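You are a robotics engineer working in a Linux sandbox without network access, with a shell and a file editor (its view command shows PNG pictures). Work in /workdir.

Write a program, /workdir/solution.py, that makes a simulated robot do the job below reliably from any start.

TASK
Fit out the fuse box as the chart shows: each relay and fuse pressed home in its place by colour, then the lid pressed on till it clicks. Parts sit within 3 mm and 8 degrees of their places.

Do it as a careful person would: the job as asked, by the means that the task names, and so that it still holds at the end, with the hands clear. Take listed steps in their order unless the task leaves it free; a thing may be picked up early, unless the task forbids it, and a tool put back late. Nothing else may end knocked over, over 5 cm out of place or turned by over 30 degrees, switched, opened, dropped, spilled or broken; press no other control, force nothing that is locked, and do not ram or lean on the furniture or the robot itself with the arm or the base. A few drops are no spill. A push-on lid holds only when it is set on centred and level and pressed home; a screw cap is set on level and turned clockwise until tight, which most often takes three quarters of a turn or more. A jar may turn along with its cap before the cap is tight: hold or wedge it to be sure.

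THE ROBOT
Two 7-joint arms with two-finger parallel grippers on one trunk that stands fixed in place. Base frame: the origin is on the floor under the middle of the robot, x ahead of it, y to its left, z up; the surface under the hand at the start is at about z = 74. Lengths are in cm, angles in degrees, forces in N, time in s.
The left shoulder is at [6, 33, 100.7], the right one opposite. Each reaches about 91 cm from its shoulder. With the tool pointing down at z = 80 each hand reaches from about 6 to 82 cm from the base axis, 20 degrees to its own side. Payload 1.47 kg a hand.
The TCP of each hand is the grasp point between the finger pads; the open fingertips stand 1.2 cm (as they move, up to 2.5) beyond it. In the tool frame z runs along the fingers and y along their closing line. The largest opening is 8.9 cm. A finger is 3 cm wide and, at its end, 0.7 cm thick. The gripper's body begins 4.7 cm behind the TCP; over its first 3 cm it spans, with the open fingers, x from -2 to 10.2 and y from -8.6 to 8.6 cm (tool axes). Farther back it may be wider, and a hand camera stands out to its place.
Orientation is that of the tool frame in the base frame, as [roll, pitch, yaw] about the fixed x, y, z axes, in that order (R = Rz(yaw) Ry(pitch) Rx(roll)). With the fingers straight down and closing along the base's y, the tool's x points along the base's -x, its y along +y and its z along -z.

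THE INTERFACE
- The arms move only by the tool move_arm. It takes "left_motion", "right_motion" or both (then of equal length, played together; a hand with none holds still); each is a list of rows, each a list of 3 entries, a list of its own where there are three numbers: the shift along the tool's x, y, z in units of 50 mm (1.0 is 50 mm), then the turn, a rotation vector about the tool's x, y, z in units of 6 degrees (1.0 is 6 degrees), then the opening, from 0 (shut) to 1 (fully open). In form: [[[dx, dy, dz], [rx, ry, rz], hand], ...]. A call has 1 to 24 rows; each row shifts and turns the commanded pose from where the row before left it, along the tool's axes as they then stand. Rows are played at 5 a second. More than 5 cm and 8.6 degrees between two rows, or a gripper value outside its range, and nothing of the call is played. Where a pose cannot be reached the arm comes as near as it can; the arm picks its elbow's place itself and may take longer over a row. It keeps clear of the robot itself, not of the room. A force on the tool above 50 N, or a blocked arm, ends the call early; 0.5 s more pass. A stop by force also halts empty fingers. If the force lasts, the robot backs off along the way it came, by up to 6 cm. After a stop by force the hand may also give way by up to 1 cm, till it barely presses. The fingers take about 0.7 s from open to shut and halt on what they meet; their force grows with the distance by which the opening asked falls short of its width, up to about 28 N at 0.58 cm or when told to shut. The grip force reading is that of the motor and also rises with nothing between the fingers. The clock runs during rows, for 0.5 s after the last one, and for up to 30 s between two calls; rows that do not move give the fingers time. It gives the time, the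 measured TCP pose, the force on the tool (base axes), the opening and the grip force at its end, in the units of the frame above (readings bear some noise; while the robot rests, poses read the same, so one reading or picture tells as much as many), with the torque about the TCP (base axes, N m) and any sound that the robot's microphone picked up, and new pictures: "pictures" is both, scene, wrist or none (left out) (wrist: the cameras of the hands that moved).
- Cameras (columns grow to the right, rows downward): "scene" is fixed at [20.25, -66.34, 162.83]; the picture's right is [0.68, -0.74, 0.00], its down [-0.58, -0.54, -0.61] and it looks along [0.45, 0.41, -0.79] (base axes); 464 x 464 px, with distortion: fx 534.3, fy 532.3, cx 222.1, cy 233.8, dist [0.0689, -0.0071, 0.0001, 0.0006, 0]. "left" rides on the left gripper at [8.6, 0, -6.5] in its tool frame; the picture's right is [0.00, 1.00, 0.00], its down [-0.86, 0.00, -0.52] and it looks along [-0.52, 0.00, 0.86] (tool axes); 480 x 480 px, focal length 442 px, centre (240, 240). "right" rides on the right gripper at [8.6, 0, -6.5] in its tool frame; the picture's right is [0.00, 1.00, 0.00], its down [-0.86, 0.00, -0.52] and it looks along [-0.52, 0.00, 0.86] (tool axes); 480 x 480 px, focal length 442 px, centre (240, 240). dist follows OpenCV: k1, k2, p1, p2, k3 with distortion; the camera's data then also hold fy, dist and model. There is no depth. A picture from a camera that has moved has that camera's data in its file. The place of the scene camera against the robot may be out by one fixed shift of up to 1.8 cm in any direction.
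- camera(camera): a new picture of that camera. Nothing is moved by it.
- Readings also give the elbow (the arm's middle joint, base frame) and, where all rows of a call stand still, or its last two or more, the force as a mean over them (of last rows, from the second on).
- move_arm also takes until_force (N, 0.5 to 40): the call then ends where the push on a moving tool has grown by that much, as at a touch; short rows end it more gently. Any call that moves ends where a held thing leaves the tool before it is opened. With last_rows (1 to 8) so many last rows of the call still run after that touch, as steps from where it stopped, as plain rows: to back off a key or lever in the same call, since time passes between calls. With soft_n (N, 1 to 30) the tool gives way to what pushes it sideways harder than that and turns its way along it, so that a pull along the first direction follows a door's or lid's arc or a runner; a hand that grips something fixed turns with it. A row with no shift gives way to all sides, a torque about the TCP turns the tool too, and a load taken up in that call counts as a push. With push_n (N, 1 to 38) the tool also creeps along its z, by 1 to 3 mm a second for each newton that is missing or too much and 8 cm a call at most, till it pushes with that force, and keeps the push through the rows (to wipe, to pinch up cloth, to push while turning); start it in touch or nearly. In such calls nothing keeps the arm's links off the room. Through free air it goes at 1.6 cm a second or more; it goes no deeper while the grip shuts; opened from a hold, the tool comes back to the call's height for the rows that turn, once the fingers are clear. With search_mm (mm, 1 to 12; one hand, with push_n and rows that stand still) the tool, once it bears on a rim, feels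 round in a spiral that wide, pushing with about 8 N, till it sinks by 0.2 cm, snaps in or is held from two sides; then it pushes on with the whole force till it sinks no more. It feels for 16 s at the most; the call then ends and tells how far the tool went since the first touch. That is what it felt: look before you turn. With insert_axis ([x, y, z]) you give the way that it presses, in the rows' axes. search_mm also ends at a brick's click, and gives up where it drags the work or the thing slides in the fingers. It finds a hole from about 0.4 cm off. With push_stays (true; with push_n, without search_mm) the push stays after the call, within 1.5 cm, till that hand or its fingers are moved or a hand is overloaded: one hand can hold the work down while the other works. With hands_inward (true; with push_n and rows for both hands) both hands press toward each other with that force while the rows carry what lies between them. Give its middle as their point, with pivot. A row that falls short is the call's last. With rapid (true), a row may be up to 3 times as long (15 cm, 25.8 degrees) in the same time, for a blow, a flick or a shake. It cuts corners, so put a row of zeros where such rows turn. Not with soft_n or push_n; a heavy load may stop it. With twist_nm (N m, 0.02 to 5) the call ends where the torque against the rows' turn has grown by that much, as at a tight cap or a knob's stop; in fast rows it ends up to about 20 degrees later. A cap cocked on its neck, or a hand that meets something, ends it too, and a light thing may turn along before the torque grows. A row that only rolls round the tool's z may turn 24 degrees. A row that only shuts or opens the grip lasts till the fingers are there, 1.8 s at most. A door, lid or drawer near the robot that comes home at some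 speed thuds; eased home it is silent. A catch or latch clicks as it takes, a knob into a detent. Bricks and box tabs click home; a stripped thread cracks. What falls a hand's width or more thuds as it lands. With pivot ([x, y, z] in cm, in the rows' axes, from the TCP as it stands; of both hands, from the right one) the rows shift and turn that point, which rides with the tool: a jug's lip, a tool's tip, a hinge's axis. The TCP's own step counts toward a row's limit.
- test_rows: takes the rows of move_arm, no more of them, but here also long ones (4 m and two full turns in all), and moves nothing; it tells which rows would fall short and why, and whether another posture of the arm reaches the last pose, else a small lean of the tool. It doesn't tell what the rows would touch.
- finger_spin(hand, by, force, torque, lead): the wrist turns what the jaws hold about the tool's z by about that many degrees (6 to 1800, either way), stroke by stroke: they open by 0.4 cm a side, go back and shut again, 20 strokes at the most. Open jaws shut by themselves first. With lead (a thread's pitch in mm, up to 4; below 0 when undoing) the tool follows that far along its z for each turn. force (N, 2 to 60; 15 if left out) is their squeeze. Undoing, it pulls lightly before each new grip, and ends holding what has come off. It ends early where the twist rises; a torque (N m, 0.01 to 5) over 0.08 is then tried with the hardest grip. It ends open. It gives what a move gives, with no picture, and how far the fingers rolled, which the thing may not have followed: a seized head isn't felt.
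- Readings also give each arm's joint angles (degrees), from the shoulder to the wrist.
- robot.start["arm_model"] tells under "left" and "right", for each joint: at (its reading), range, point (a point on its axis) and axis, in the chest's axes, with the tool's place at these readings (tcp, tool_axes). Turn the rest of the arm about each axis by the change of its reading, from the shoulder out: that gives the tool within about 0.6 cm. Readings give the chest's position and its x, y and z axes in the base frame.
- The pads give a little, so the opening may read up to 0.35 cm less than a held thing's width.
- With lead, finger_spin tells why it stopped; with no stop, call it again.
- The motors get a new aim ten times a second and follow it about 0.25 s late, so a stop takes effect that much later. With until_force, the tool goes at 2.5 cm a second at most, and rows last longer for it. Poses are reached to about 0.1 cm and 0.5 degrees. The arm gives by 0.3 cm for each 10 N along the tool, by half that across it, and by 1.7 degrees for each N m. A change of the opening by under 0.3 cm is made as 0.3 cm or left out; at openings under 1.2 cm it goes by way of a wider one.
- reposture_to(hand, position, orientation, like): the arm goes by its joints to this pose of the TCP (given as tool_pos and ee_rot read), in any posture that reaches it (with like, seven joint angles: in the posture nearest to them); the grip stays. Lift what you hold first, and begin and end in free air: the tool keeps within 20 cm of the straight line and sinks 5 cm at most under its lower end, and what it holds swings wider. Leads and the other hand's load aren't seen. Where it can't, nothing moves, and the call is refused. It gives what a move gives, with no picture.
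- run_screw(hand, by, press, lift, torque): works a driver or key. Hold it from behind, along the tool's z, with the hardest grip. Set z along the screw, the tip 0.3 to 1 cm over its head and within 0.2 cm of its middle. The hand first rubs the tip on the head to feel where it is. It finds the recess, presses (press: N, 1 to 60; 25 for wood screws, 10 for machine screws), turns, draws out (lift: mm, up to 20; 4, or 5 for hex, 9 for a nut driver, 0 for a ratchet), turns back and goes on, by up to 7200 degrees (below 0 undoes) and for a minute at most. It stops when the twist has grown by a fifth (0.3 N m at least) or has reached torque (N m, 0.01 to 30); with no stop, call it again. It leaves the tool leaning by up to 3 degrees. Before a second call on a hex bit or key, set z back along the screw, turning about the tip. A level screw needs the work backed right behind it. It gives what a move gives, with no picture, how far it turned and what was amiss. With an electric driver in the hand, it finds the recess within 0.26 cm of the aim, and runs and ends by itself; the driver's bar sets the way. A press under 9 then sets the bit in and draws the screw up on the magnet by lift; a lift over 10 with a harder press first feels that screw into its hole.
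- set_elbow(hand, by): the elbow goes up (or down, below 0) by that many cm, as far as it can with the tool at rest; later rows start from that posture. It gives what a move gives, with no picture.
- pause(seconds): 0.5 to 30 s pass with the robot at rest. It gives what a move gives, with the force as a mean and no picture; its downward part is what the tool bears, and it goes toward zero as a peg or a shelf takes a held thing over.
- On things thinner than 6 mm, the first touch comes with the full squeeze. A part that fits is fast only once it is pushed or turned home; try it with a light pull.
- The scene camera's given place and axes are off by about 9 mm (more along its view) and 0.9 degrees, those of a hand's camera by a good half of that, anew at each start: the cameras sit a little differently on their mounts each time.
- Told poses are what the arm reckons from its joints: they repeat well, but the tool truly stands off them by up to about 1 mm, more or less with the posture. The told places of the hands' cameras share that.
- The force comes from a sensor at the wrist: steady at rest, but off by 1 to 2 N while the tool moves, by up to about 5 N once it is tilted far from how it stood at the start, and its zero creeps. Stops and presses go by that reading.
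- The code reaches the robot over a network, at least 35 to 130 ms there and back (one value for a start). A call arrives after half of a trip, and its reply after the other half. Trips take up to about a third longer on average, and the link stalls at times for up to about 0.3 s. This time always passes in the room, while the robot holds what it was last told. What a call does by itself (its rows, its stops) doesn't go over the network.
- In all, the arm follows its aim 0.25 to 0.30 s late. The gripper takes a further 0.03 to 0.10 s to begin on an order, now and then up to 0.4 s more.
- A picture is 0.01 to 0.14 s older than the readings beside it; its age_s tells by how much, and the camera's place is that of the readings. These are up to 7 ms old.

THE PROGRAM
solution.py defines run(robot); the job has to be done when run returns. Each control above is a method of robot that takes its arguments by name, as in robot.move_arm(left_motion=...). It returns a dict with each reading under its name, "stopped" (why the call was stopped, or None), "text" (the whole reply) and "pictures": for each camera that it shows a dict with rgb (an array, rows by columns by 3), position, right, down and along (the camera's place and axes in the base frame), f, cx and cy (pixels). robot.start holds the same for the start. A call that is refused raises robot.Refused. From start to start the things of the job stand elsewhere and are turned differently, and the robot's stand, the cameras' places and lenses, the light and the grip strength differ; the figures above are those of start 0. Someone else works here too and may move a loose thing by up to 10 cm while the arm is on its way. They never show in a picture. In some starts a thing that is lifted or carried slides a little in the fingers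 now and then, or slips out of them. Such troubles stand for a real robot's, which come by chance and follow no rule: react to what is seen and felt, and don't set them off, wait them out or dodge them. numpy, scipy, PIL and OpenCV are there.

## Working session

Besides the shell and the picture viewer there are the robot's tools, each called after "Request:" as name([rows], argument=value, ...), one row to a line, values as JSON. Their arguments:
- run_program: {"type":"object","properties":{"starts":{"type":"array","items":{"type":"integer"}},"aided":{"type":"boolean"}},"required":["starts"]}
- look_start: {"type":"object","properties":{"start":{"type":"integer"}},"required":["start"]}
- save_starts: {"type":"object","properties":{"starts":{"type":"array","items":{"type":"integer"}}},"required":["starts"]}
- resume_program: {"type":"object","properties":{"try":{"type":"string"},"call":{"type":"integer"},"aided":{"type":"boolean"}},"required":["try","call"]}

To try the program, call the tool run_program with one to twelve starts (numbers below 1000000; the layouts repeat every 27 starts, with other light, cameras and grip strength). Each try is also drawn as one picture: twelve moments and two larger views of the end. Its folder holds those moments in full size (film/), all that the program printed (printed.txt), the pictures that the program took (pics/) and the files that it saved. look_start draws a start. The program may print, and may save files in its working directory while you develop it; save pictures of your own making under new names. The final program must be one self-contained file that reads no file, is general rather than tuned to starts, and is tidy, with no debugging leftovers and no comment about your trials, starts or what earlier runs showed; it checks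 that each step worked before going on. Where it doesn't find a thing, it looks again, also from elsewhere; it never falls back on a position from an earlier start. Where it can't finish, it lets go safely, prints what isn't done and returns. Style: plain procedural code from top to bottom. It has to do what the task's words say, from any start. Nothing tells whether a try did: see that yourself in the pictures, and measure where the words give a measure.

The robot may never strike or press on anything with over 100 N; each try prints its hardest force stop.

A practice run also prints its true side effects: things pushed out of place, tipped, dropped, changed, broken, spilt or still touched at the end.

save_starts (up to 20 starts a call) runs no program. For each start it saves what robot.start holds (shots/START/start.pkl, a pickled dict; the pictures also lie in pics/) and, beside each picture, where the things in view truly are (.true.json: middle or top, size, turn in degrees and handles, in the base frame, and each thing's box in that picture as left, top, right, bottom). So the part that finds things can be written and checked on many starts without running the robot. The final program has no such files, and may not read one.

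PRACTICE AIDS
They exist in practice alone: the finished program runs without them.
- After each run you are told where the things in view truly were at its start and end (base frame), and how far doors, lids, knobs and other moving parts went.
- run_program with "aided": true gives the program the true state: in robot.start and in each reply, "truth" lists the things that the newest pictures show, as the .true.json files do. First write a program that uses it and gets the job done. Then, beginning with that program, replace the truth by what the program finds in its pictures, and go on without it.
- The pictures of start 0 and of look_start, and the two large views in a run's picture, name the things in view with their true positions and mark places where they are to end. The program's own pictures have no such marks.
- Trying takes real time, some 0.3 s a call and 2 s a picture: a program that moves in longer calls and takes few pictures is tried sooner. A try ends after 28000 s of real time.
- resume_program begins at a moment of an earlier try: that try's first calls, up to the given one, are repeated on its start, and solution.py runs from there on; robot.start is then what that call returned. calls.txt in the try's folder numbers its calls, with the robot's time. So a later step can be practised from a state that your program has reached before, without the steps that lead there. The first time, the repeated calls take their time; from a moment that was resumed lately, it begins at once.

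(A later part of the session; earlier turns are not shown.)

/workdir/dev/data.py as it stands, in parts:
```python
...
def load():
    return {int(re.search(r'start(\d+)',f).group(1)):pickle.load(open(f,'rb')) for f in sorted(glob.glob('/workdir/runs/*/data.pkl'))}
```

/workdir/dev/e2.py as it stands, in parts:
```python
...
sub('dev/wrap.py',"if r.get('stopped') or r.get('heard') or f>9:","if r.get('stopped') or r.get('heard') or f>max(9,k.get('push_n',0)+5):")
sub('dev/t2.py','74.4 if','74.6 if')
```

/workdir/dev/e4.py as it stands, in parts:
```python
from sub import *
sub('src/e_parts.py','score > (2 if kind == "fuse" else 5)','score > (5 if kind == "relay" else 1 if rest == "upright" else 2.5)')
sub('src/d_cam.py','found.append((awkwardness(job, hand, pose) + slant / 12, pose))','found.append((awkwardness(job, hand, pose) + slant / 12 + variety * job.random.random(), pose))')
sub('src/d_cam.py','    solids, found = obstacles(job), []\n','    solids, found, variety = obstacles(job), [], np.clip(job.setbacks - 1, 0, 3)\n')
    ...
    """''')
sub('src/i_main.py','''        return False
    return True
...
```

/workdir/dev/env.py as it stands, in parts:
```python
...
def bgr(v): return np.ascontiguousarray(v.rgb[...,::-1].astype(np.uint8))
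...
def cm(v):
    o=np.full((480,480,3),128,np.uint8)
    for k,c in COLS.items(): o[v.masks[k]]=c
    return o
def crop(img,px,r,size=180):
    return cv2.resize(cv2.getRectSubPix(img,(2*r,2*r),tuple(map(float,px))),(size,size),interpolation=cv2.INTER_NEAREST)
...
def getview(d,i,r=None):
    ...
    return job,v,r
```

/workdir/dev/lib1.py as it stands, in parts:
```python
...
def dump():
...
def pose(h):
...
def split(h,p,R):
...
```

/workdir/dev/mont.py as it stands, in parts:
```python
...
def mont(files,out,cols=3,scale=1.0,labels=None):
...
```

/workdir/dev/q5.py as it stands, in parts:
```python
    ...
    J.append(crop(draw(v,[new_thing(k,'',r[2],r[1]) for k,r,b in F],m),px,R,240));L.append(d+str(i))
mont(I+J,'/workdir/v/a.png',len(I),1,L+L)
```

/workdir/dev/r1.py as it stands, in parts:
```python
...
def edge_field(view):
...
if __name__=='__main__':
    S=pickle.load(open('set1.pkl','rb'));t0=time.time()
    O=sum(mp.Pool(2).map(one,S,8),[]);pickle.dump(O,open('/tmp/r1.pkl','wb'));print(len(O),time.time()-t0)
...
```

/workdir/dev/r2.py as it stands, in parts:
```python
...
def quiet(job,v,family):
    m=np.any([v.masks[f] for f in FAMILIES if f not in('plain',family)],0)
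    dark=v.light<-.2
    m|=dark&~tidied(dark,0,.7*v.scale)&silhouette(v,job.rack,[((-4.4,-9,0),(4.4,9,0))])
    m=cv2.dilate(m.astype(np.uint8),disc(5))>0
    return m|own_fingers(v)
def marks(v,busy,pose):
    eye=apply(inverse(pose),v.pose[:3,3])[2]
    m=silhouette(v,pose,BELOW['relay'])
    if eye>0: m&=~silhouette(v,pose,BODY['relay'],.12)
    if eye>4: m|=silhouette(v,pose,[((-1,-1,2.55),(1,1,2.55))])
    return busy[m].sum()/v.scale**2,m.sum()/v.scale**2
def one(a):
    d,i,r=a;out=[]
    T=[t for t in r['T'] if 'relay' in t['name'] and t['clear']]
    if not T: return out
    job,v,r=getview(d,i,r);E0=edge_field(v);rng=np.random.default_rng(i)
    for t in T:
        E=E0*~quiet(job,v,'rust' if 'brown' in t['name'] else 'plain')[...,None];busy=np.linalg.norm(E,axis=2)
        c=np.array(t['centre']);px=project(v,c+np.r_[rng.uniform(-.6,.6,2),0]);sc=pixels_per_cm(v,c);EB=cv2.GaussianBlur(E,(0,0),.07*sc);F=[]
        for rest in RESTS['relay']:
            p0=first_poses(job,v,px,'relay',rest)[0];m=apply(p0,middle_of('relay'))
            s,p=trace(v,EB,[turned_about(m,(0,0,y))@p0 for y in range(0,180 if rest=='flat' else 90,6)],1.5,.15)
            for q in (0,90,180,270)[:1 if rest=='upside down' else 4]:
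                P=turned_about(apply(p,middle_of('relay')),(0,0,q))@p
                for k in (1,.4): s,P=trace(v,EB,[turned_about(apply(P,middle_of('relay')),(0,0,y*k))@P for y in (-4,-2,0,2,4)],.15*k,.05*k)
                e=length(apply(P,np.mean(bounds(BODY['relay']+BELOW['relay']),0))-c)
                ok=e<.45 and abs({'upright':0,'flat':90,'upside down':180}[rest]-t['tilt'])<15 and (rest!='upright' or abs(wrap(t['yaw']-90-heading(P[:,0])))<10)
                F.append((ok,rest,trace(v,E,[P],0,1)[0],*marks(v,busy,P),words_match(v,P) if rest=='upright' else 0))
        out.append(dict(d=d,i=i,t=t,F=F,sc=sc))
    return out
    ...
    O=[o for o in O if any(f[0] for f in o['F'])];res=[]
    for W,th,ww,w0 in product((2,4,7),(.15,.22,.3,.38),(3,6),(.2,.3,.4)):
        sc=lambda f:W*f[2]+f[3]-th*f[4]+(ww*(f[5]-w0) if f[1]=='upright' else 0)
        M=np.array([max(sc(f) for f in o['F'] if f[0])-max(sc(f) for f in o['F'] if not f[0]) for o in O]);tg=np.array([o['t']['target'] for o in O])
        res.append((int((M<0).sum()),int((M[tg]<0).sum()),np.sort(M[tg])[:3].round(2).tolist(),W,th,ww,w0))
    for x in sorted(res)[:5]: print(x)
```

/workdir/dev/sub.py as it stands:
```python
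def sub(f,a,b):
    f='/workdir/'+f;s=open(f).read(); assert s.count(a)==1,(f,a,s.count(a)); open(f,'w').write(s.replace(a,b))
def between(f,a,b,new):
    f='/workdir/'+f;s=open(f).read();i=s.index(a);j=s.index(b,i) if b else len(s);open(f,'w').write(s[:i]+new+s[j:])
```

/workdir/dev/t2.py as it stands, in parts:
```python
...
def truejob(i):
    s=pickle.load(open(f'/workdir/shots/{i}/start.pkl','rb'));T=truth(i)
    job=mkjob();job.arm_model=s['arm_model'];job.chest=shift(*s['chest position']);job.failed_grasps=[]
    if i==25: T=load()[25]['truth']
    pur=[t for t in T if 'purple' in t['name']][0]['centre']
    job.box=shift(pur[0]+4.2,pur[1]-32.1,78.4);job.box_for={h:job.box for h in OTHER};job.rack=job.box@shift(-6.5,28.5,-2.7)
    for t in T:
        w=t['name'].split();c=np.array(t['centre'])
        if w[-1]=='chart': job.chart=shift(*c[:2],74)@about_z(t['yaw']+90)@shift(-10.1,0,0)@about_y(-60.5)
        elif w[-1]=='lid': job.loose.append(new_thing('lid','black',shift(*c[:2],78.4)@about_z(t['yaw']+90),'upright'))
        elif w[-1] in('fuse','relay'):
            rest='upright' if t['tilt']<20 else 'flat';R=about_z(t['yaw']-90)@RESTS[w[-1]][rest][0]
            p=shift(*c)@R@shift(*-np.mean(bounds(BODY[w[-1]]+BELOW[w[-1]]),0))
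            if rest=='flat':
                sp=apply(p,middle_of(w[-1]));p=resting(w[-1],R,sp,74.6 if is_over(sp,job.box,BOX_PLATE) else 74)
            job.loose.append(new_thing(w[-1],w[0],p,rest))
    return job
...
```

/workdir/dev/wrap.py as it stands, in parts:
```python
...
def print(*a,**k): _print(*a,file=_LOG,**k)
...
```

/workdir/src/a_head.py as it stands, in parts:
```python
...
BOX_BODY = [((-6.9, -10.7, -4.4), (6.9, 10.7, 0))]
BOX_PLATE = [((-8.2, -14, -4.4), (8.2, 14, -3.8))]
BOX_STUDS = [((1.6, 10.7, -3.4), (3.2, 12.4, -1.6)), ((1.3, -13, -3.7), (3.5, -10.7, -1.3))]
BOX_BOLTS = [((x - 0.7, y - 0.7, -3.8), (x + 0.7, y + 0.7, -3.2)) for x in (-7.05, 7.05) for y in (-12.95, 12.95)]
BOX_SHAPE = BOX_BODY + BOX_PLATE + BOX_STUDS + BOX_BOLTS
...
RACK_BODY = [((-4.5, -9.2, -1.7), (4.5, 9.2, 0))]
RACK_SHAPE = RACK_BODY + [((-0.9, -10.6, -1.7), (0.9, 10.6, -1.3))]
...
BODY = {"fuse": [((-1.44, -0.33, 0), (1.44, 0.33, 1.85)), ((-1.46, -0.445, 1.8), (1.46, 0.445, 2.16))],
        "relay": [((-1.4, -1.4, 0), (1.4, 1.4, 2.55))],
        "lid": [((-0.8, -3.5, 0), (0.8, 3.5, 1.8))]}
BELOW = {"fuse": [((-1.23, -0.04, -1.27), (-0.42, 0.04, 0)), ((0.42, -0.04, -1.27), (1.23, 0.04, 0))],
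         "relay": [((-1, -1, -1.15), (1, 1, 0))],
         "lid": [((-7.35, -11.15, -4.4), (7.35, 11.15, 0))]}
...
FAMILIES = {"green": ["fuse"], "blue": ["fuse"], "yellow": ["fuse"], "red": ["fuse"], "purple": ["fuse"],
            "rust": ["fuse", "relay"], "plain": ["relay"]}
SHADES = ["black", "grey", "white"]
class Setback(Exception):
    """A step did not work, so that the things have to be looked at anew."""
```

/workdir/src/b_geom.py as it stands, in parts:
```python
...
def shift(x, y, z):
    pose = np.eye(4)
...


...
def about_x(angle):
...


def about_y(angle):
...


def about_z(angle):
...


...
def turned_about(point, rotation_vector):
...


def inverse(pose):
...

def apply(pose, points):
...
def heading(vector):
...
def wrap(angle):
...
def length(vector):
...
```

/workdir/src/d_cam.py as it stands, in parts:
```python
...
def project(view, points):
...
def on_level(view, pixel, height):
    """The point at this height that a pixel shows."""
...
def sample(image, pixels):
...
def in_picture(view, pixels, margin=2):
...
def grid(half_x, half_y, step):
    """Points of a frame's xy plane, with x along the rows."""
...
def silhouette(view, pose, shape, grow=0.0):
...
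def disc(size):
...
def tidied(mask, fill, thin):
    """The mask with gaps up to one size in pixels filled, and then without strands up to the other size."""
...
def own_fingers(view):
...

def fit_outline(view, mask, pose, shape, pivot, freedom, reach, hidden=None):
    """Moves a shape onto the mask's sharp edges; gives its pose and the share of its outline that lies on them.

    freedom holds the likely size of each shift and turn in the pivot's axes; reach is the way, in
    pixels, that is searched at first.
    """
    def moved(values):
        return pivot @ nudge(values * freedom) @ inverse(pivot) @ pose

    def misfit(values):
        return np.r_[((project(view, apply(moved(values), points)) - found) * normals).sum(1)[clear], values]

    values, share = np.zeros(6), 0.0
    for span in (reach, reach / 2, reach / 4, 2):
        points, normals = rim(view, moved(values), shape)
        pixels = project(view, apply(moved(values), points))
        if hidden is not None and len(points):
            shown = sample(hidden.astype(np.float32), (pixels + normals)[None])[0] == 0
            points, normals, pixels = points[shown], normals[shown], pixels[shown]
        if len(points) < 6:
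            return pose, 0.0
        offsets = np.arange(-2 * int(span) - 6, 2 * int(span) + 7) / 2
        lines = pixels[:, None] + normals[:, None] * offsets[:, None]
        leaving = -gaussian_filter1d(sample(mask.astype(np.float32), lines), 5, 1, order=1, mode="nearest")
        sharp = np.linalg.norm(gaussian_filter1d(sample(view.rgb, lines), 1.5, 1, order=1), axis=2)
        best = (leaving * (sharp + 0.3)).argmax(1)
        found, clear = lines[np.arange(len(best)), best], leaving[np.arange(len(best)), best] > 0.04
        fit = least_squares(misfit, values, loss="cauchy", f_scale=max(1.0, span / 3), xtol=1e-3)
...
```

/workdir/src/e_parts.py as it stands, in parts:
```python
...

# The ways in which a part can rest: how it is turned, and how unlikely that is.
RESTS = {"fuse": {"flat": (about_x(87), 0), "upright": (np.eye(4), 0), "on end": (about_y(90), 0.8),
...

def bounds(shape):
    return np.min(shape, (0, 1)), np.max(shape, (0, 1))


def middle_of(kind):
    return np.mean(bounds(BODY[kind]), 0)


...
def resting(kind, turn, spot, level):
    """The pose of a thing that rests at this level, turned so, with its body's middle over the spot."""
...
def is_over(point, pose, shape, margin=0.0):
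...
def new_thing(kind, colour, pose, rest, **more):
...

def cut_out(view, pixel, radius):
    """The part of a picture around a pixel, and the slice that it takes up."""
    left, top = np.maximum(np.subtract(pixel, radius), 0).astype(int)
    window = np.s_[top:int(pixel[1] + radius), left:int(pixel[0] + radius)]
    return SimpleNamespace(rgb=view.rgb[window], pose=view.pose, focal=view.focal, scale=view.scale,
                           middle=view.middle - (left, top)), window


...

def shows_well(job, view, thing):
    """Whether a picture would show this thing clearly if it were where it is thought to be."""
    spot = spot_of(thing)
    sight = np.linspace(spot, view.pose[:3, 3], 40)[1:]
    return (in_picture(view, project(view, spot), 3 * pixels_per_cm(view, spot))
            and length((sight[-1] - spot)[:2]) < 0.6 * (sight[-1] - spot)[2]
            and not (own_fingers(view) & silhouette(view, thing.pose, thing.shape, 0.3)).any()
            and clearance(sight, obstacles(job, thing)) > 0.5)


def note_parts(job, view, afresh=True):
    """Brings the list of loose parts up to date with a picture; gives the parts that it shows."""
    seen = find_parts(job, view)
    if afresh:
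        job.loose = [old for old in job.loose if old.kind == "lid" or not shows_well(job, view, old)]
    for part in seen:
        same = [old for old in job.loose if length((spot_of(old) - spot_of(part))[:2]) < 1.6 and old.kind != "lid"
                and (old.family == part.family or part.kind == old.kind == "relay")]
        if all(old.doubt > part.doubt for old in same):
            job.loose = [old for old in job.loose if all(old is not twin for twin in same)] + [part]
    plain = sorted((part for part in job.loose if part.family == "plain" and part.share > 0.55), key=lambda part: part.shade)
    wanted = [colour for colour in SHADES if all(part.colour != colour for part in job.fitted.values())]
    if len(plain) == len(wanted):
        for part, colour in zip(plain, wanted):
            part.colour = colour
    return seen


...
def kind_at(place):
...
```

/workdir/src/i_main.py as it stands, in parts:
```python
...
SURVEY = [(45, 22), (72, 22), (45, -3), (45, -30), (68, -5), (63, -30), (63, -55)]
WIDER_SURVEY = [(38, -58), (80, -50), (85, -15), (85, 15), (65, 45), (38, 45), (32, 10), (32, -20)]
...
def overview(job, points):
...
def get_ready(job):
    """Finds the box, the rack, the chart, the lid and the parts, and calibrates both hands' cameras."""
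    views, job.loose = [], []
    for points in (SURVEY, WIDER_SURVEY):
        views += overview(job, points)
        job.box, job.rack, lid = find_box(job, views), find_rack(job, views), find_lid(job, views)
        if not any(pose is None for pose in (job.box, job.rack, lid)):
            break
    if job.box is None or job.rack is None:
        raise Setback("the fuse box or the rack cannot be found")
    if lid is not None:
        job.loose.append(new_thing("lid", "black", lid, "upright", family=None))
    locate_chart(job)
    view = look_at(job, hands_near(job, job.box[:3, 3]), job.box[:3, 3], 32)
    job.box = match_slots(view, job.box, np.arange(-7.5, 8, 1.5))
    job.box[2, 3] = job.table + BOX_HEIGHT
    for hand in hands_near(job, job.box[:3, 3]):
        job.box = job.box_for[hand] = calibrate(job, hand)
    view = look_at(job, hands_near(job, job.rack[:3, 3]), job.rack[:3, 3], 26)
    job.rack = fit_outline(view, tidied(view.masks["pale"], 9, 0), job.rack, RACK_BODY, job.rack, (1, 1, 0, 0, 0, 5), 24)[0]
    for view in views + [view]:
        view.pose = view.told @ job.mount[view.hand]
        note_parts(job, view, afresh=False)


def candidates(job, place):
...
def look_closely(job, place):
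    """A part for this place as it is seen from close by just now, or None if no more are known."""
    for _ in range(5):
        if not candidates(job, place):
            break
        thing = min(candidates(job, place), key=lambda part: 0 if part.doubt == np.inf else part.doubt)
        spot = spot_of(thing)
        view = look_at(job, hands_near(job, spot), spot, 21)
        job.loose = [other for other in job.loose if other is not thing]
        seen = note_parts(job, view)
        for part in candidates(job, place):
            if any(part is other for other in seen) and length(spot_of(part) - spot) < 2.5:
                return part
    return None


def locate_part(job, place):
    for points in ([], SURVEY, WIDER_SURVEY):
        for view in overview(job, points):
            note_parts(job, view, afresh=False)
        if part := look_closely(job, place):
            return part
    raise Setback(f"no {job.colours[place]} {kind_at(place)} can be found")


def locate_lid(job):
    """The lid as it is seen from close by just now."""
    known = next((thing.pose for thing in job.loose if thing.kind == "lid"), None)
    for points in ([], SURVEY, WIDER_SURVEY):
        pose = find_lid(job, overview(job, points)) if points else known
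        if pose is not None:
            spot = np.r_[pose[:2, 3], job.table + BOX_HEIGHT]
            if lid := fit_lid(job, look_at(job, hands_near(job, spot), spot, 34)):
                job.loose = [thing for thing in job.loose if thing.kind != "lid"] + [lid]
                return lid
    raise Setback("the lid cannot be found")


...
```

```bash
cd /workdir/dev && cat > r3.py <<'E'
from r1 import *
S={(d,i):r for d,i,r in pickle.load(open('set1.pkl','rb'))}
O=pickle.load(open('/tmp/r2_0.03.pkl','rb'));I=[];J=[];L=[]
sc=lambda f:7*f[2]+f[3]-.38*f[4]+(4*(f[5]-.3) if f[1]=='upright' else 0)
from collections import Counter
C=Counter()
for o in O:
    b=max(o['F'],key=sc);t=o['t']
    if not b[0] and any(f[0] for f in o['F']):
        g=max((f for f in o['F'] if f[0]),key=sc);k=(t['on'],t['name'][:5],g[1],b[1],bool(t['target']));C[k]+=1
        if len(I)<12 and C[k]==1:
            job,v,r=getview(0,0,S[o['d'],o['i']]);px=project(v,np.array(t['centre']));R=int(4*o['sc'])
            I.append(crop(bgr(v),px,R,130));J.append(crop(np.dstack([np.linalg.norm(edge_field(v),axis=2)*255]*3).astype(np.uint8),px,R,130));L.append(g[1][:3]+'>'+b[1][:3])
            print(np.array(g[2:]),np.array(b[2:]))
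print(C);mont(I+J,'/workdir/v/a.png',len(I),1,L+L)
E
python r3.py
```

```text
[0.66 2.76 3.58 0.  ] [0.66 3.48 4.58 0.  ]
[0.88 1.7  2.77 0.  ] [0.88 2.08 3.19 0.  ]
[0.64 2.51 3.6  0.  ] [0.64 3.02 4.57 0.  ]
[0.76 0.85 2.35 0.  ] [0.76 1.12 3.01 0.  ]
[0.35 1.8  2.97 0.  ] [0.51 1.14 3.26 0.  ]
[0.32 1.79 3.49 0.  ] [0.5  0.95 3.31 0.  ]
[0.58 2.89 3.87 0.  ] [0.58 3.52 4.77 0.  ]
[0.31 0.71 2.56 0.  ] [0.51 0.57 2.42 0.  ]
[0.41 1.2  3.47 0.  ] [0.34 2.14 4.34 0.  ]
[0.29 1.33 6.01 0.  ] [0.32 0.51 2.58 0.  ]
[0.37 2.46 6.46 0.  ] [0.36 2.02 4.65 0.  ]
[0.95 1.43 4.81 0.  ] [0.86 1.64 2.7  0.  ]
Counter({('table', 'brown', 'flat', 'flat', False): 9, ('rack', 'grey ', 'upside down', 'flat', False): 8, ('table', 'white', 'flat', 'flat', False): 4, ('table', 'grey ', 'flat', 'flat', False): 3, ('rack', 'grey ', 'flat', 'flat', True): 3, ('rack', 'grey ', 'flat', 'flat', False): 2, ('rack', 'white', 'flat', 'flat', True): 1, ('box', 'black', 'flat', 'flat', True): 1, ('box', 'black', 'flat', 'flat', False): 1, ('box', 'brown', 'flat', 'flat', False): 1, ('rack', 'grey ', 'upside down', 'flat', True): 1, ('table', 'white', 'upside down', 'flat', False): 1})
```

View /workdir/v/a.png

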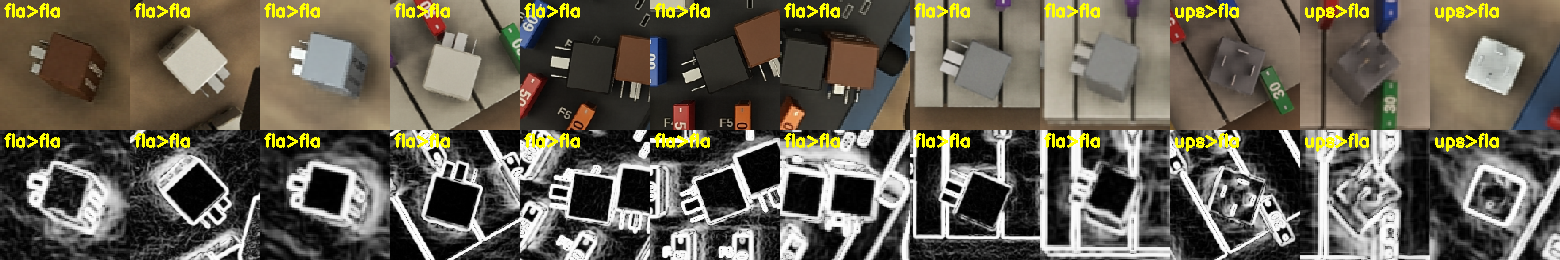

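```bash
cd /workdir/dev && python - <<'E'
from sub import *
sub('dev/r2.py',"dark=v.light<-.2\n    m|=dark&~tidied(dark,0,.7*v.scale)&","m|=(cv2.morphologyEx(v.light.astype(np.float32),cv2.MORPH_BLACKHAT,disc(.5*v.scale))>.4)&")
sub('dev/r2.py',"busy=np.linalg.norm(E,axis=2)","busy=np.linalg.norm(E,axis=2)*~v.masks['wood']")
sub('dev/r2.py',"    return busy[m].sum()/v.scale**2,m.sum()/v.scale**2","""    side=silhouette(v,pose,[((-1,1.4,.4),(1,1.4,2.15))]*(abs(pose[2,2])<.5).item())
    return busy[m].sum()/v.scale**2,m.sum()/v.scale**2,busy[side].sum()/v.scale**2""")
sub('dev/r2.py',"for W,th,ww,w0 in product((2,4,7),(.15,.22,.3,.38),(3,6),(.2,.3,.4)):","for W,th,ww,w0 in product((3,5,8),(.15,.22,.3,.38),(0,.5,1),(.2,.3,.4)):")
sub('dev/r2.py',"+(ww*(f[5]-w0) if","-ww*f[5]+(4*(f[6]-w0) if")
sub('dev/r2.py',"for x in sorted(res)[:5]","for x in sorted(res)[:15:3]")
E
for g in .03 .02; do G0=$g OMP_NUM_THREADS=1 python r2.py; done
```

```text
0.03 no right hypothesis [('rack', 'grey ', 0), ('rack', 'grey ', 0), ('rack', 'grey ', 0), ('box', 'black', 0), ('rack', 'grey ', 1)]
(4, 2, [-0.38, -0.11, 0.12], 5, 0.3, 0.5, 0.2)
(4, 2, [-0.38, -0.06, 0.1], 5, 0.38, 0.5, 0.2)
(5, 2, [-0.31, -0.06, 0.1], 5, 0.38, 1, 0.2)
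(5, 3, [-0.7, -0.35, -0.11], 8, 0.3, 0.5, 0.2)
(5, 3, [-0.7, -0.32, -0.06], 8, 0.38, 0.5, 0.2)
0.02 no right hypothesis [('rack', 'grey ', 0), ('rack', 'grey ', 0), ('rack', 'grey ', 0), ('box', 'black', 0), ('rack', 'grey ', 1)]
(13, 5, [-0.87, -0.31, -0.23], 8, 0.38, 0.5, 0.2)
(14, 4, [-0.87, -0.37, -0.33], 8, 0.3, 0.5, 0.2)
(14, 5, [-0.79, -0.77, -0.31], 8, 0.38, 1, 0.2)
(16, 4, [-0.97, -0.43, -0.42], 8, 0.22, 0, 0.2)
(16, 5, [-0.96, -0.4, -0.37], 8, 0.3, 0, 0.2)
```

```bash
cd /workdir/dev && cp -r ../src /workdir/dev/src_v1 && cat > e5.py <<'E'
from sub import *
between('src/e_parts.py','# The ways in which a part can rest','def bounds','''# The ways in which a fuse can rest: how it is turned, and how unlikely that is.
FUSE_RESTS = {"flat": (about_x(87), 0), "upright": (np.eye(4), 0), "on end": (about_y(90), 0.8),
              "upside down": (about_x(180), 0.8)}
# For each way in which a relay can rest, the turns that are tried and those that leave its outline much the same.
RELAY_RESTS = {
    "flat": ([about_z(yaw) @ about_x(90) for yaw in range(0, 180, 6)], [about_y(turn) for turn in range(0, 360, 90)]),
    "upright": ([about_z(yaw) for yaw in range(0, 90, 6)], [about_z(turn) for turn in range(0, 360, 90)]),
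    "upside down": ([about_z(yaw) @ about_x(180) for yaw in range(0, 90, 6)], [np.eye(4)]),
    "askew": ([about_z(yaw) @ about_x(lean) @ about_z(roll)
               for yaw, lean, roll in product(range(0, 360, 10), (20, 33, 45), (0, 22, 45, 68))],
              [about_x(turn) for turn in range(0, 360, 90)] + [about_y(90), about_y(-90)])}
# The middles of a cube's twelve ridges, and points along each.
RIDGES = np.array([np.roll((0, a, b), axis) for axis, a, b in product(range(3), (-1, 1), (-1, 1))])
RIDGE_POINTS = RIDGES[:, None] + (RIDGES == 0)[:, None] * np.linspace(-0.85, 0.85, 8)[:, None]
# Where the two lines of print lie on a relay's top.
WORDS = cv2.GaussianBlur(sum((np.abs(grid(1.15, 1.15, 0.05) - (x, 0, 0)) < (half_x, half_y, 1)).all(2)
                             for x, half_x, half_y in ((0.38, 0.26, 1), (-0.62, 0.17, 0.85))).astype(np.float32),
                         (0, 0), 1.5)


''')
sub('src/e_parts.py','def middle_of','@cache\ndef middle_of')
between('src/e_parts.py','def cut_out','def shows_well','''def placed(job, view, pixel, kind, turn):
    """The pose of a part that is turned so and rests where a pixel shows it: on the table, the rack or the box."""
    pose = resting(kind, turn, (0, 0), 0)
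    above, level = apply(pose, middle_of(kind))[2], job.table
    for holder, shape in ((job.box, BOX_PLATE), (job.rack, RACK_BODY), (job.box, BOX_BODY)):
        top = holder[2, 3] + bounds(shape)[1][2]
        if is_over(on_level(view, pixel, top + above), holder, shape):
            level = top
    return shift(*on_level(view, pixel, level + above)[:2], level) @ pose


def cut_out(view, pixel, radius):
    """The part of a picture around a pixel, and the slice that it takes up."""
    left, top = np.maximum(np.subtract(pixel, radius), 0).astype(int)
    window = np.s_[top:int(pixel[1] + radius), left:int(pixel[0] + radius)]
    return SimpleNamespace(rgb=view.rgb[window], pose=view.pose, focal=view.focal, scale=view.scale,
                           middle=view.middle - (left, top)), window


def fuse_likeness(view, body, metal, pose):
    """How well a pose explains the pixels of a fuse's colour and those of bare metal, in square cm."""
    inside = silhouette(view, pose, BODY["fuse"])
    blades = silhouette(view, pose, BELOW["fuse"]) & ~inside
    return (2 * body[inside].sum() - inside.sum() + metal[blades].sum()) / view.scale ** 2


def first_fuse_poses(job, view, pixel, rest):
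    """Poses, turned all round, of a fuse that rests in this way; an upright one stands in the rack or the box."""
    if rest != "upright":
        return [placed(job, view, pixel, "fuse", about_z(yaw) @ FUSE_RESTS[rest][0]) for yaw in range(0, 360, 15)]
    for holder, shape in ((job.rack, RACK_BODY), (job.box, BOX_BODY)):
        spot = on_level(view, pixel, holder[2, 3] + 1.2)
        if is_over(spot, holder, shape):
            return [shift(*spot[:2], holder[2, 3]) @ about_z(heading(holder[:, 0]))]
    return []


def fit_fuse(job, view, pixel, body, metal):
    """The best account of a fuse at a pixel, from the pixels of its colour."""
    near, window = cut_out(view, pixel, 5 * view.scale)
    rate, fits = partial(fuse_likeness, near, body[window], metal[window]), []
    for rest, (_, unlikely) in FUSE_RESTS.items():
        guesses = first_fuse_poses(job, view, pixel, rest)
        for _ in range(2 if rest == "flat" else bool(guesses)):
            pose = max(guesses, key=rate)
            guesses = [other for other in guesses if other[:3, 2] @ pose[:3, 2] < 0.6]
            for reach in (0.6, 0.25):
                pose, share = fit_outline(near, body[window], pose, BODY["fuse"], shift(*apply(pose, middle_of("fuse"))),
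                                          (0.5, 0.5, 0, 0, 0, 15), reach * view.scale)
                pose = max((turned_about(apply(pose, middle_of("fuse")), (0, 0, yaw)) @ pose
                            for yaw in (0, 90, 180, 270)), key=rate)
            score = rate(pose) + 2 * share - unlikely
            fits.append(SimpleNamespace(kind="fuse", score=score, rest=rest, pose=pose, share=share,
                                        is_good=share > 0.4 and score > (1 if rest == "upright" else 2.5)))
    return max(fits, key=lambda fit: fit.score)


def edge_field(job, view, family):
    """The edges that may be a relay's, weak and strong alike, each as the cosine and sine of twice its direction."""
    logs = np.log(cv2.GaussianBlur(view.rgb, (0, 0), 0.9) + 12)
    slope = (cv2.Sobel(logs, -1, 1, 0) + 1j * cv2.Sobel(logs, -1, 0, 1)) / 8
    field = (slope ** 2).mean(2) / ((np.abs(slope) ** 2).mean(2) + 0.03 ** 2)
    grooves = cv2.morphologyEx(view.light.astype(np.float32), cv2.MORPH_BLACKHAT, disc(0.5 * view.scale)) > 0.4
    foreign = [view.masks[other] for other in FAMILIES if other not in ("plain", family)]
    foreign.append(grooves & silhouette(view, job.rack, [((-4.4, -9, 0), (4.4, 9, 0))]))
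    field[(cv2.dilate(np.any(foreign, 0).astype(np.uint8), disc(5)) > 0) | accounted_for(job, view)] = 0
    return np.dstack([field.real, field.imag]).astype(np.float32)


def trace(view, edges, poses, reach, step):
    """Shifts poses of a relay about; gives the largest share of its ridges that lies on edges, and that pose."""
    half, moves, best = np.ptp(BODY["relay"][0], axis=0) / 2, grid(reach, reach, step).reshape(-1, 3), (-1, None)
    for pose in poses:
        spot = apply(pose, middle_of("relay"))
        shown = (RIDGES * ((view.pose[:3, 3] - spot) @ pose[:3, :3]) > half).any(1)
        pixels = project(view, apply(pose, middle_of("relay") + half * RIDGE_POINTS[shown]))
        runs = (pixels[:, -1] - pixels[:, 0]) @ (1, 1j)
        wanted = np.repeat(-runs ** 2 / np.abs(runs) / np.abs(runs).sum(), pixels.shape[1]) / pixels.shape[1]
        found = sample(edges, pixels.reshape(-1, 2) + (project(view, spot + moves) - project(view, spot))[:, None])
        shares = found[..., 0] @ wanted.real + found[..., 1] @ wanted.imag
        if shares.max() > best[0]:
            best = shares.max(), shift(*moves[shares.argmax()]) @ pose
    return best


def words_match(view, pose):
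    """How well a relay's top shows its two lines of print the right way up."""
    face = sample(view.rgb[..., 1], project(view, apply(pose @ shift(0, 0, 2.55), grid(1.15, 1.15, 0.05))))
    ink = cv2.GaussianBlur(np.abs(face - np.median(face)), (0, 0), 4, sigmaY=1)
    return float(np.mean((ink - ink.mean()) * (WORDS - WORDS.mean())) / WORDS.std() / (ink.std() + 1.5))


def relay_likeness(view, busy, pose):
    """How well a pose explains where edges crowd: they do at a relay's pins and print, but not on its sides."""
    eye = apply(inverse(pose), view.pose[:3, 3])
    marked = silhouette(view, pose, BELOW["relay"])
    if eye[2] > 0:
        marked &= ~silhouette(view, pose, BODY["relay"], 0.12)
    if eye[2] > 4:
        marked |= silhouette(view, pose, [((-1, -1, 2.55), (1, 1, 2.55))])
    nearest_side = about_z(90 * round(heading(eye) / 90))
    plain = silhouette(view, pose @ nearest_side, [((1.4, -1, 0.4), (1.4, 1, 2.15))])
    plain &= eye @ nearest_side[:3, 0] > 0.6 * length(eye)
    return ((busy[marked] - 0.3).sum() - 0.5 * busy[plain].sum()) / view.scale ** 2


def fit_relay(job, view, pixel, edges, reach=1.5):
    """The best account of a relay near a pixel, from the picture's edges."""
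    soft, fits = cv2.GaussianBlur(edges, (0, 0), 0.07 * view.scale), []
    busy = np.linalg.norm(edges, axis=2) * ~view.masks["wood"]
    for rest, (turns, twins) in RELAY_RESTS.items():
        if rest == "askew" and (view.scale < 15 or max(fit.share for fit in fits) > 0.6):
            break
        rough = trace(view, soft, [placed(job, view, pixel, "relay", turn) for turn in turns], reach, 0.15)[1]
        play_room = (-1, 0, 1) if rest == "askew" else (0,)
        for twin in twins:
            pose = rough @ shift(*middle_of("relay")) @ twin @ shift(*-middle_of("relay"))
            for step in (1.5, 1, 0.5, 0.25):
                spot = apply(pose, middle_of("relay"))
                nearby = [shift(*(view.pose[:3, 3] - spot) * 0.03 * step * nearer)
                          @ turned_about(spot, 2.5 * step * np.array(turn)) @ pose
                          for nearer, *turn in product(play_room, play_room, play_room, (-1, 0, 1))]
                pose = trace(view, soft, nearby, 0.15 * step, 0.05 * step)[1]
            share = trace(view, edges, [pose], 0, 1)[0] - 0.05 * (rest == "askew")
            score = 5 * share + relay_likeness(view, busy, pose) + (4 * words_match(view, pose) - 1) * (rest == "upright")
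            fits.append(SimpleNamespace(kind="relay", score=score, rest=rest, pose=pose, share=share,
                                        is_good=share > 0.33 and score > 2))
    return max(fits, key=lambda fit: fit.score)


def accounted_for(job, view):
    """The pixels of the fingers, the chart, the lid and the fitted parts."""
    taken = own_fingers(view) | silhouette(view, job.chart, [((0, -21, -0.3), (31, 21, 0))], 0.4)
    for thing in list(job.fitted.values()) + [thing for thing in job.loose if thing.kind == "lid"]:
        taken |= silhouette(view, thing.pose, thing.shape if thing.kind == "lid" else BODY[thing.kind], 0.25)
    return taken


def part_masks(job, view):
    """For each family of colour the pixels that may belong to a loose part, and those of known surroundings."""
    box, rack = partial(silhouette, view, job.box), partial(silhouette, view, job.rack)
    taken = accounted_for(job, view)
    masks = {family: view.masks[family] & ~taken for family in FAMILIES}
    masks["blue"] |= view.masks["navy"] & ~taken & ~box(BOX_SHAPE, 0.5)
    masks["red"] &= ~box(BOX_STUDS, 0.2)
    masks["plain"] &= ~(view.masks["plate"] & box(BOX_PLATE, 0.3)) & ~box(BOX_BOLTS)
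    masks["plain"] &= ~box(BOX_BODY + BOX_STUDS, 0.25) | view.masks["pale"]
    masks["plain"] &= ~rack(RACK_SHAPE, 0.15) | view.masks["dark"]
    masks["known"] = view.masks["wood"] | taken | box(BOX_SHAPE) | rack(RACK_SHAPE)
    return masks


def may_be(view, family, kind, pixels):
    """Whether pixels are not too light or too dark for this kind: rust is orange on a fuse and brown on a relay."""
    bright = np.percentile(view.red_light[pixels], 70)
    return family != "rust" or (bright > -0.05 if kind == "fuse" else bright < 0.2)


def colour_name(family, kind, shade):
    if family == "rust":
        return "orange" if kind == "fuse" else "brown"
    return SHADES[np.searchsorted((-0.3, 0.42), shade)] if family == "plain" else family


def new_part(view, family, fit):
    """The part that a fit stands for. Print must not lighten a black relay, nor shadows darken a white one."""
    middling, bright = np.percentile(view.light[silhouette(view, fit.pose, BODY[fit.kind], -0.1)], (50, 75))
    shade, sight = middling if middling < -0.3 else bright, fit.pose[:3, 3] - view.pose[:3, 3]
    return new_thing(fit.kind, colour_name(family, fit.kind, shade), fit.pose, fit.rest, family=family, shade=shade,
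                     doubt=(length(sight) + 2 * length(sight[:2])) / fit.share)


def find_parts(job, view):
    """The loose fuses and relays that stand out in a picture by their colour."""
    masks, scale, parts = part_masks(job, view), view.scale, []
    metal = np.where(masks["plain"] & view.masks["pale"], 1.0, -1.0 * ~view.masks["pale"])
    for family, kinds in FAMILIES.items():
        gap, thick = (1.2, 0.35) if "fuse" in kinds else (0.5, 1.4)
        body = tidied(tidied(masks[family], 0, 2 * ("relay" in kinds)), gap * scale, thick * scale)
        left = body.copy()
        for _ in range(10):
            depth = cv2.distanceTransform(np.pad(left, 1).astype(np.uint8), cv2.DIST_L2, 3)[1:-1, 1:-1]
            if depth.max() < 0.6 * thick * scale:
                break
            pixels, pixel = np.argwhere(left)[:, ::-1], np.array(cv2.minMaxLoc(depth)[3])
            for _ in range(4):
                near = pixels[np.linalg.norm(pixels - pixel, axis=1) < 2 * scale]
                pixel = near.mean(0)
            patch = tuple(near.T[::-1])
            left[patch] = False
            likely = [kind for kind in kinds if may_be(view, family, kind, patch)]
            if depth.max() > 3 * scale or not likely:
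                labels = cv2.connectedComponents(body.astype(np.uint8))[1]
                left &= labels != labels[patch][0]
            elif in_picture(view, near, 0.3 * scale).all():
                fits = [fit_fuse(job, view, pixel, body, metal) if kind == "fuse" else
                        fit_relay(job, view, pixel, edge_field(job, view, family)) for kind in likely]
                fit = max(fits, key=lambda fit: (body[silhouette(view, fit.pose, BODY[fit.kind])] - 0.5).sum())
                inside, around = (silhouette(view, fit.pose, BODY[fit.kind], grow) for grow in (0.2, 3))
                if fit.is_good and left[inside].sum() + len(near) > 0.25 * inside.sum() and masks["known"][around].mean() > 0.6:
                    left &= ~inside
                    parts.append(new_part(view, family, fit))
    return parts


def camouflage(job, colour):
    """The pose and the shape of the thing on which a black, grey or white relay does not stand out."""
    return (job.box, BOX_BODY) if colour == "black" else (job.rack, RACK_BODY)


def find_camouflaged(job, view, colour):
    """A list with the relay that a picture's edges show on the box or on the rack, if there is one."""
    holder, shape = camouflage(job, colour)
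    edges, (half_x, half_y, _) = edge_field(job, view, "plain"), bounds(shape)[1] - 2.1
    spots = product(*(np.linspace(-half, half, int(half / 2.1) + 2) for half in (half_x, half_y)), [1.4])
    fits = [fit_relay(job, view, pixel, edges, 2.1) for pixel in project(view, apply(holder, list(spots)))
            if in_picture(view, pixel, view.scale)]
    fits = [fit for fit in fits if fit.is_good and in_picture(view, project(view, fit.pose[:3, 3]))
            and view.masks["plain"][silhouette(view, fit.pose, BODY["relay"])].mean() > 0.75]
    return [new_part(view, "plain", max(fits, key=lambda fit: fit.score))] if fits else []


''')
sub('src/e_parts.py','''def note_parts(job, view, afresh=True):
    """Brings the list of loose parts up to date with a picture; gives the parts that it shows."""
    seen = find_parts(job, view)
    if afresh:
        job.loose = [old for old in job.loose if old.kind == "lid" or not shows_well(job, view, old)]
''','''def note_parts(job, seen):
    """Enters parts in the list of loose ones, where they were not seen better before."""
''')
sub('src/e_parts.py',' and part.share > 0.55','')
sub('src/e_parts.py','''            part.colour = colour
    return seen
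''','''            part.colour = colour
''')
sub('src/d_cam.py',', reach, hidden=None):',', reach):')
between('src/d_cam.py','        if hidden is not None','        if len(points) < 6','')
sub('src/i_main.py','''job.mount[view.hand]
        note_parts(job, view, afresh=False)''','''job.mount[view.hand]
        note_parts(job, find_parts(job, view))''')
between('src/i_main.py','''        job.loose = [other for other in job.loose if other is not thing]''','''        for part in candidates''','''        seen = find_parts(job, view)
        if (thing.family == "plain" and is_over(spot, *camouflage(job, thing.colour), 2)
                and all(part.colour != thing.colour for part in seen)):
            seen += find_camouflaged(job, view, thing.colour)
        job.loose = [old for old in job.loose
                     if old is not thing and (old.kind == "lid" or not shows_well(job, view, old))]
        note_parts(job, seen)
''')
between('src/i_main.py','def locate_part','def locate_lid','''def locate_part(job, place):
    """A part for this place: it is sought where it was last seen, and then ever more widely."""
    colour = job.colours[place]
    for points in ([], SURVEY, WIDER_SURVEY):
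        for view in overview(job, points):
            note_parts(job, find_parts(job, view))
        if points and colour in SHADES and not candidates(job, place):
            job.loose.append(new_thing("relay", colour, camouflage(job, colour)[0], "upright", family="plain",
                                       shade=(-1, 0.2, 0.6)[SHADES.index(colour)], doubt=np.inf))
        if part := look_closely(job, place):
            return part
    raise Setback(f"no {colour} {kind_at(place)} can be found")


''')
sub('dev/t2.py',"RESTS[w[-1]][rest][0]","(np.eye(4) if rest=='upright' else about_x(87 if w[-1]=='fuse' else 90))")
E
python e5.py
cat > t4.py <<'E'
# perception over a data set: t4.py set.pkl
import env
from env import *
import multiprocessing as mp,time
from collections import Counter
np_=env.new_part
def f(view,family,fit): p=np_(view,family,fit);p.fit=fit;return p
env.new_part=f
def judge(p,T):
    c=apply(p.pose,np.mean(bounds(p.shape),0));t=min(T,key=lambda t:length(c-t['centre'])+(p.kind not in t['name']),default=None);e=length(c-t['centre']) if t else 9
    if e>2: return None,'false',e
    tilt=np.degrees(np.arccos(np.clip(p.pose[2,2],-1,1)));yaw=wrap(t['yaw']-90-heading(p.pose[:,0])) if tilt<9 and p.kind=='relay' else wrap(t['yaw']-180-heading(p.pose[:,2])) if p.rest=='flat' and abs(t['tilt']-88.5)<3 else 0
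    return t,'name' if t['name']!=p.colour+' '+p.kind else 'pose' if e>.45 or abs(tilt-t['tilt'])>15 or abs(yaw)>8 else 'ok',e
def one(a):
    d,i,r=a;job,v,r=getview(d,i,r);out=[];used=[]
    for p in find_parts(job,v):
        t,k,e=judge(p,r['T']);used.append(t);out.append(dict(d=d,i=i,t=t,k=k,e=e,p=p))
    return out+[dict(d=d,i=i,t=t,k='missed',p=None) for t in r['T'] if t['clear'] and t not in used]
if __name__=='__main__':
    S=pickle.load(open(sys.argv[1],'rb'));t0=time.time()
    O=sum(mp.Pool(2).map(one,S,8),[]);pickle.dump(O,open('/tmp/t4.pkl','wb'));print(round(time.time()-t0))
    G={}
    for o in O: t=o['t'];G.setdefault((t['name'].split()[-1],t['on'],'target' if t['target'] else '') if t else (o['p'].kind,'',''),[]).append(o)
    for k,g in sorted(G.items()):
        ok=[o for o in g if o['k'] in('ok','false')]
        print(*k,dict(Counter(o['k'] for o in g)),*(('err',np.percentile([o['e'] for o in ok],(50,95)),'score',np.percentile([o['p'].fit.score for o in ok],(0,5,100))) if ok else ()))
E
OMP_NUM_THREADS=1 python t4.py set1.pkl
```

```text
373
fuse box  {'pose': 4, 'missed': 1}
fuse box target {'ok': 3, 'pose': 2, 'missed': 1} err [0.06 0.1 ] score [ 6.17  6.9  13.72]
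fuse rack  {'ok': 616, 'pose': 7, 'missed': 7, 'name': 1} err [0.09 0.2 ] score [1.05 2.53 7.23]
fuse rack target {'ok': 95, 'missed': 4, 'pose': 3} err [0.07 0.14] score [2.13 3.96 5.2 ]
fuse table  {'ok': 389, 'pose': 33, 'missed': 1} err [0.08 0.21] score [ 3.15  7.29 11.05]
fuse table target {'ok': 122, 'pose': 39} err [0.07 0.14] score [2.91 8.31 9.58]
relay box  {'missed': 27, 'pose': 2}
relay box target {'missed': 6, 'pose': 4}
relay rack  {'missed': 35}
relay rack target {'missed': 12}
relay table  {'ok': 184, 'missed': 2, 'pose': 17, 'name': 2} err [0.1  0.21] score [2.09 3.45 9.44]
relay table target {'ok': 186, 'pose': 18} err [0.07 0.14] score [2.93 3.86 9.24]
```

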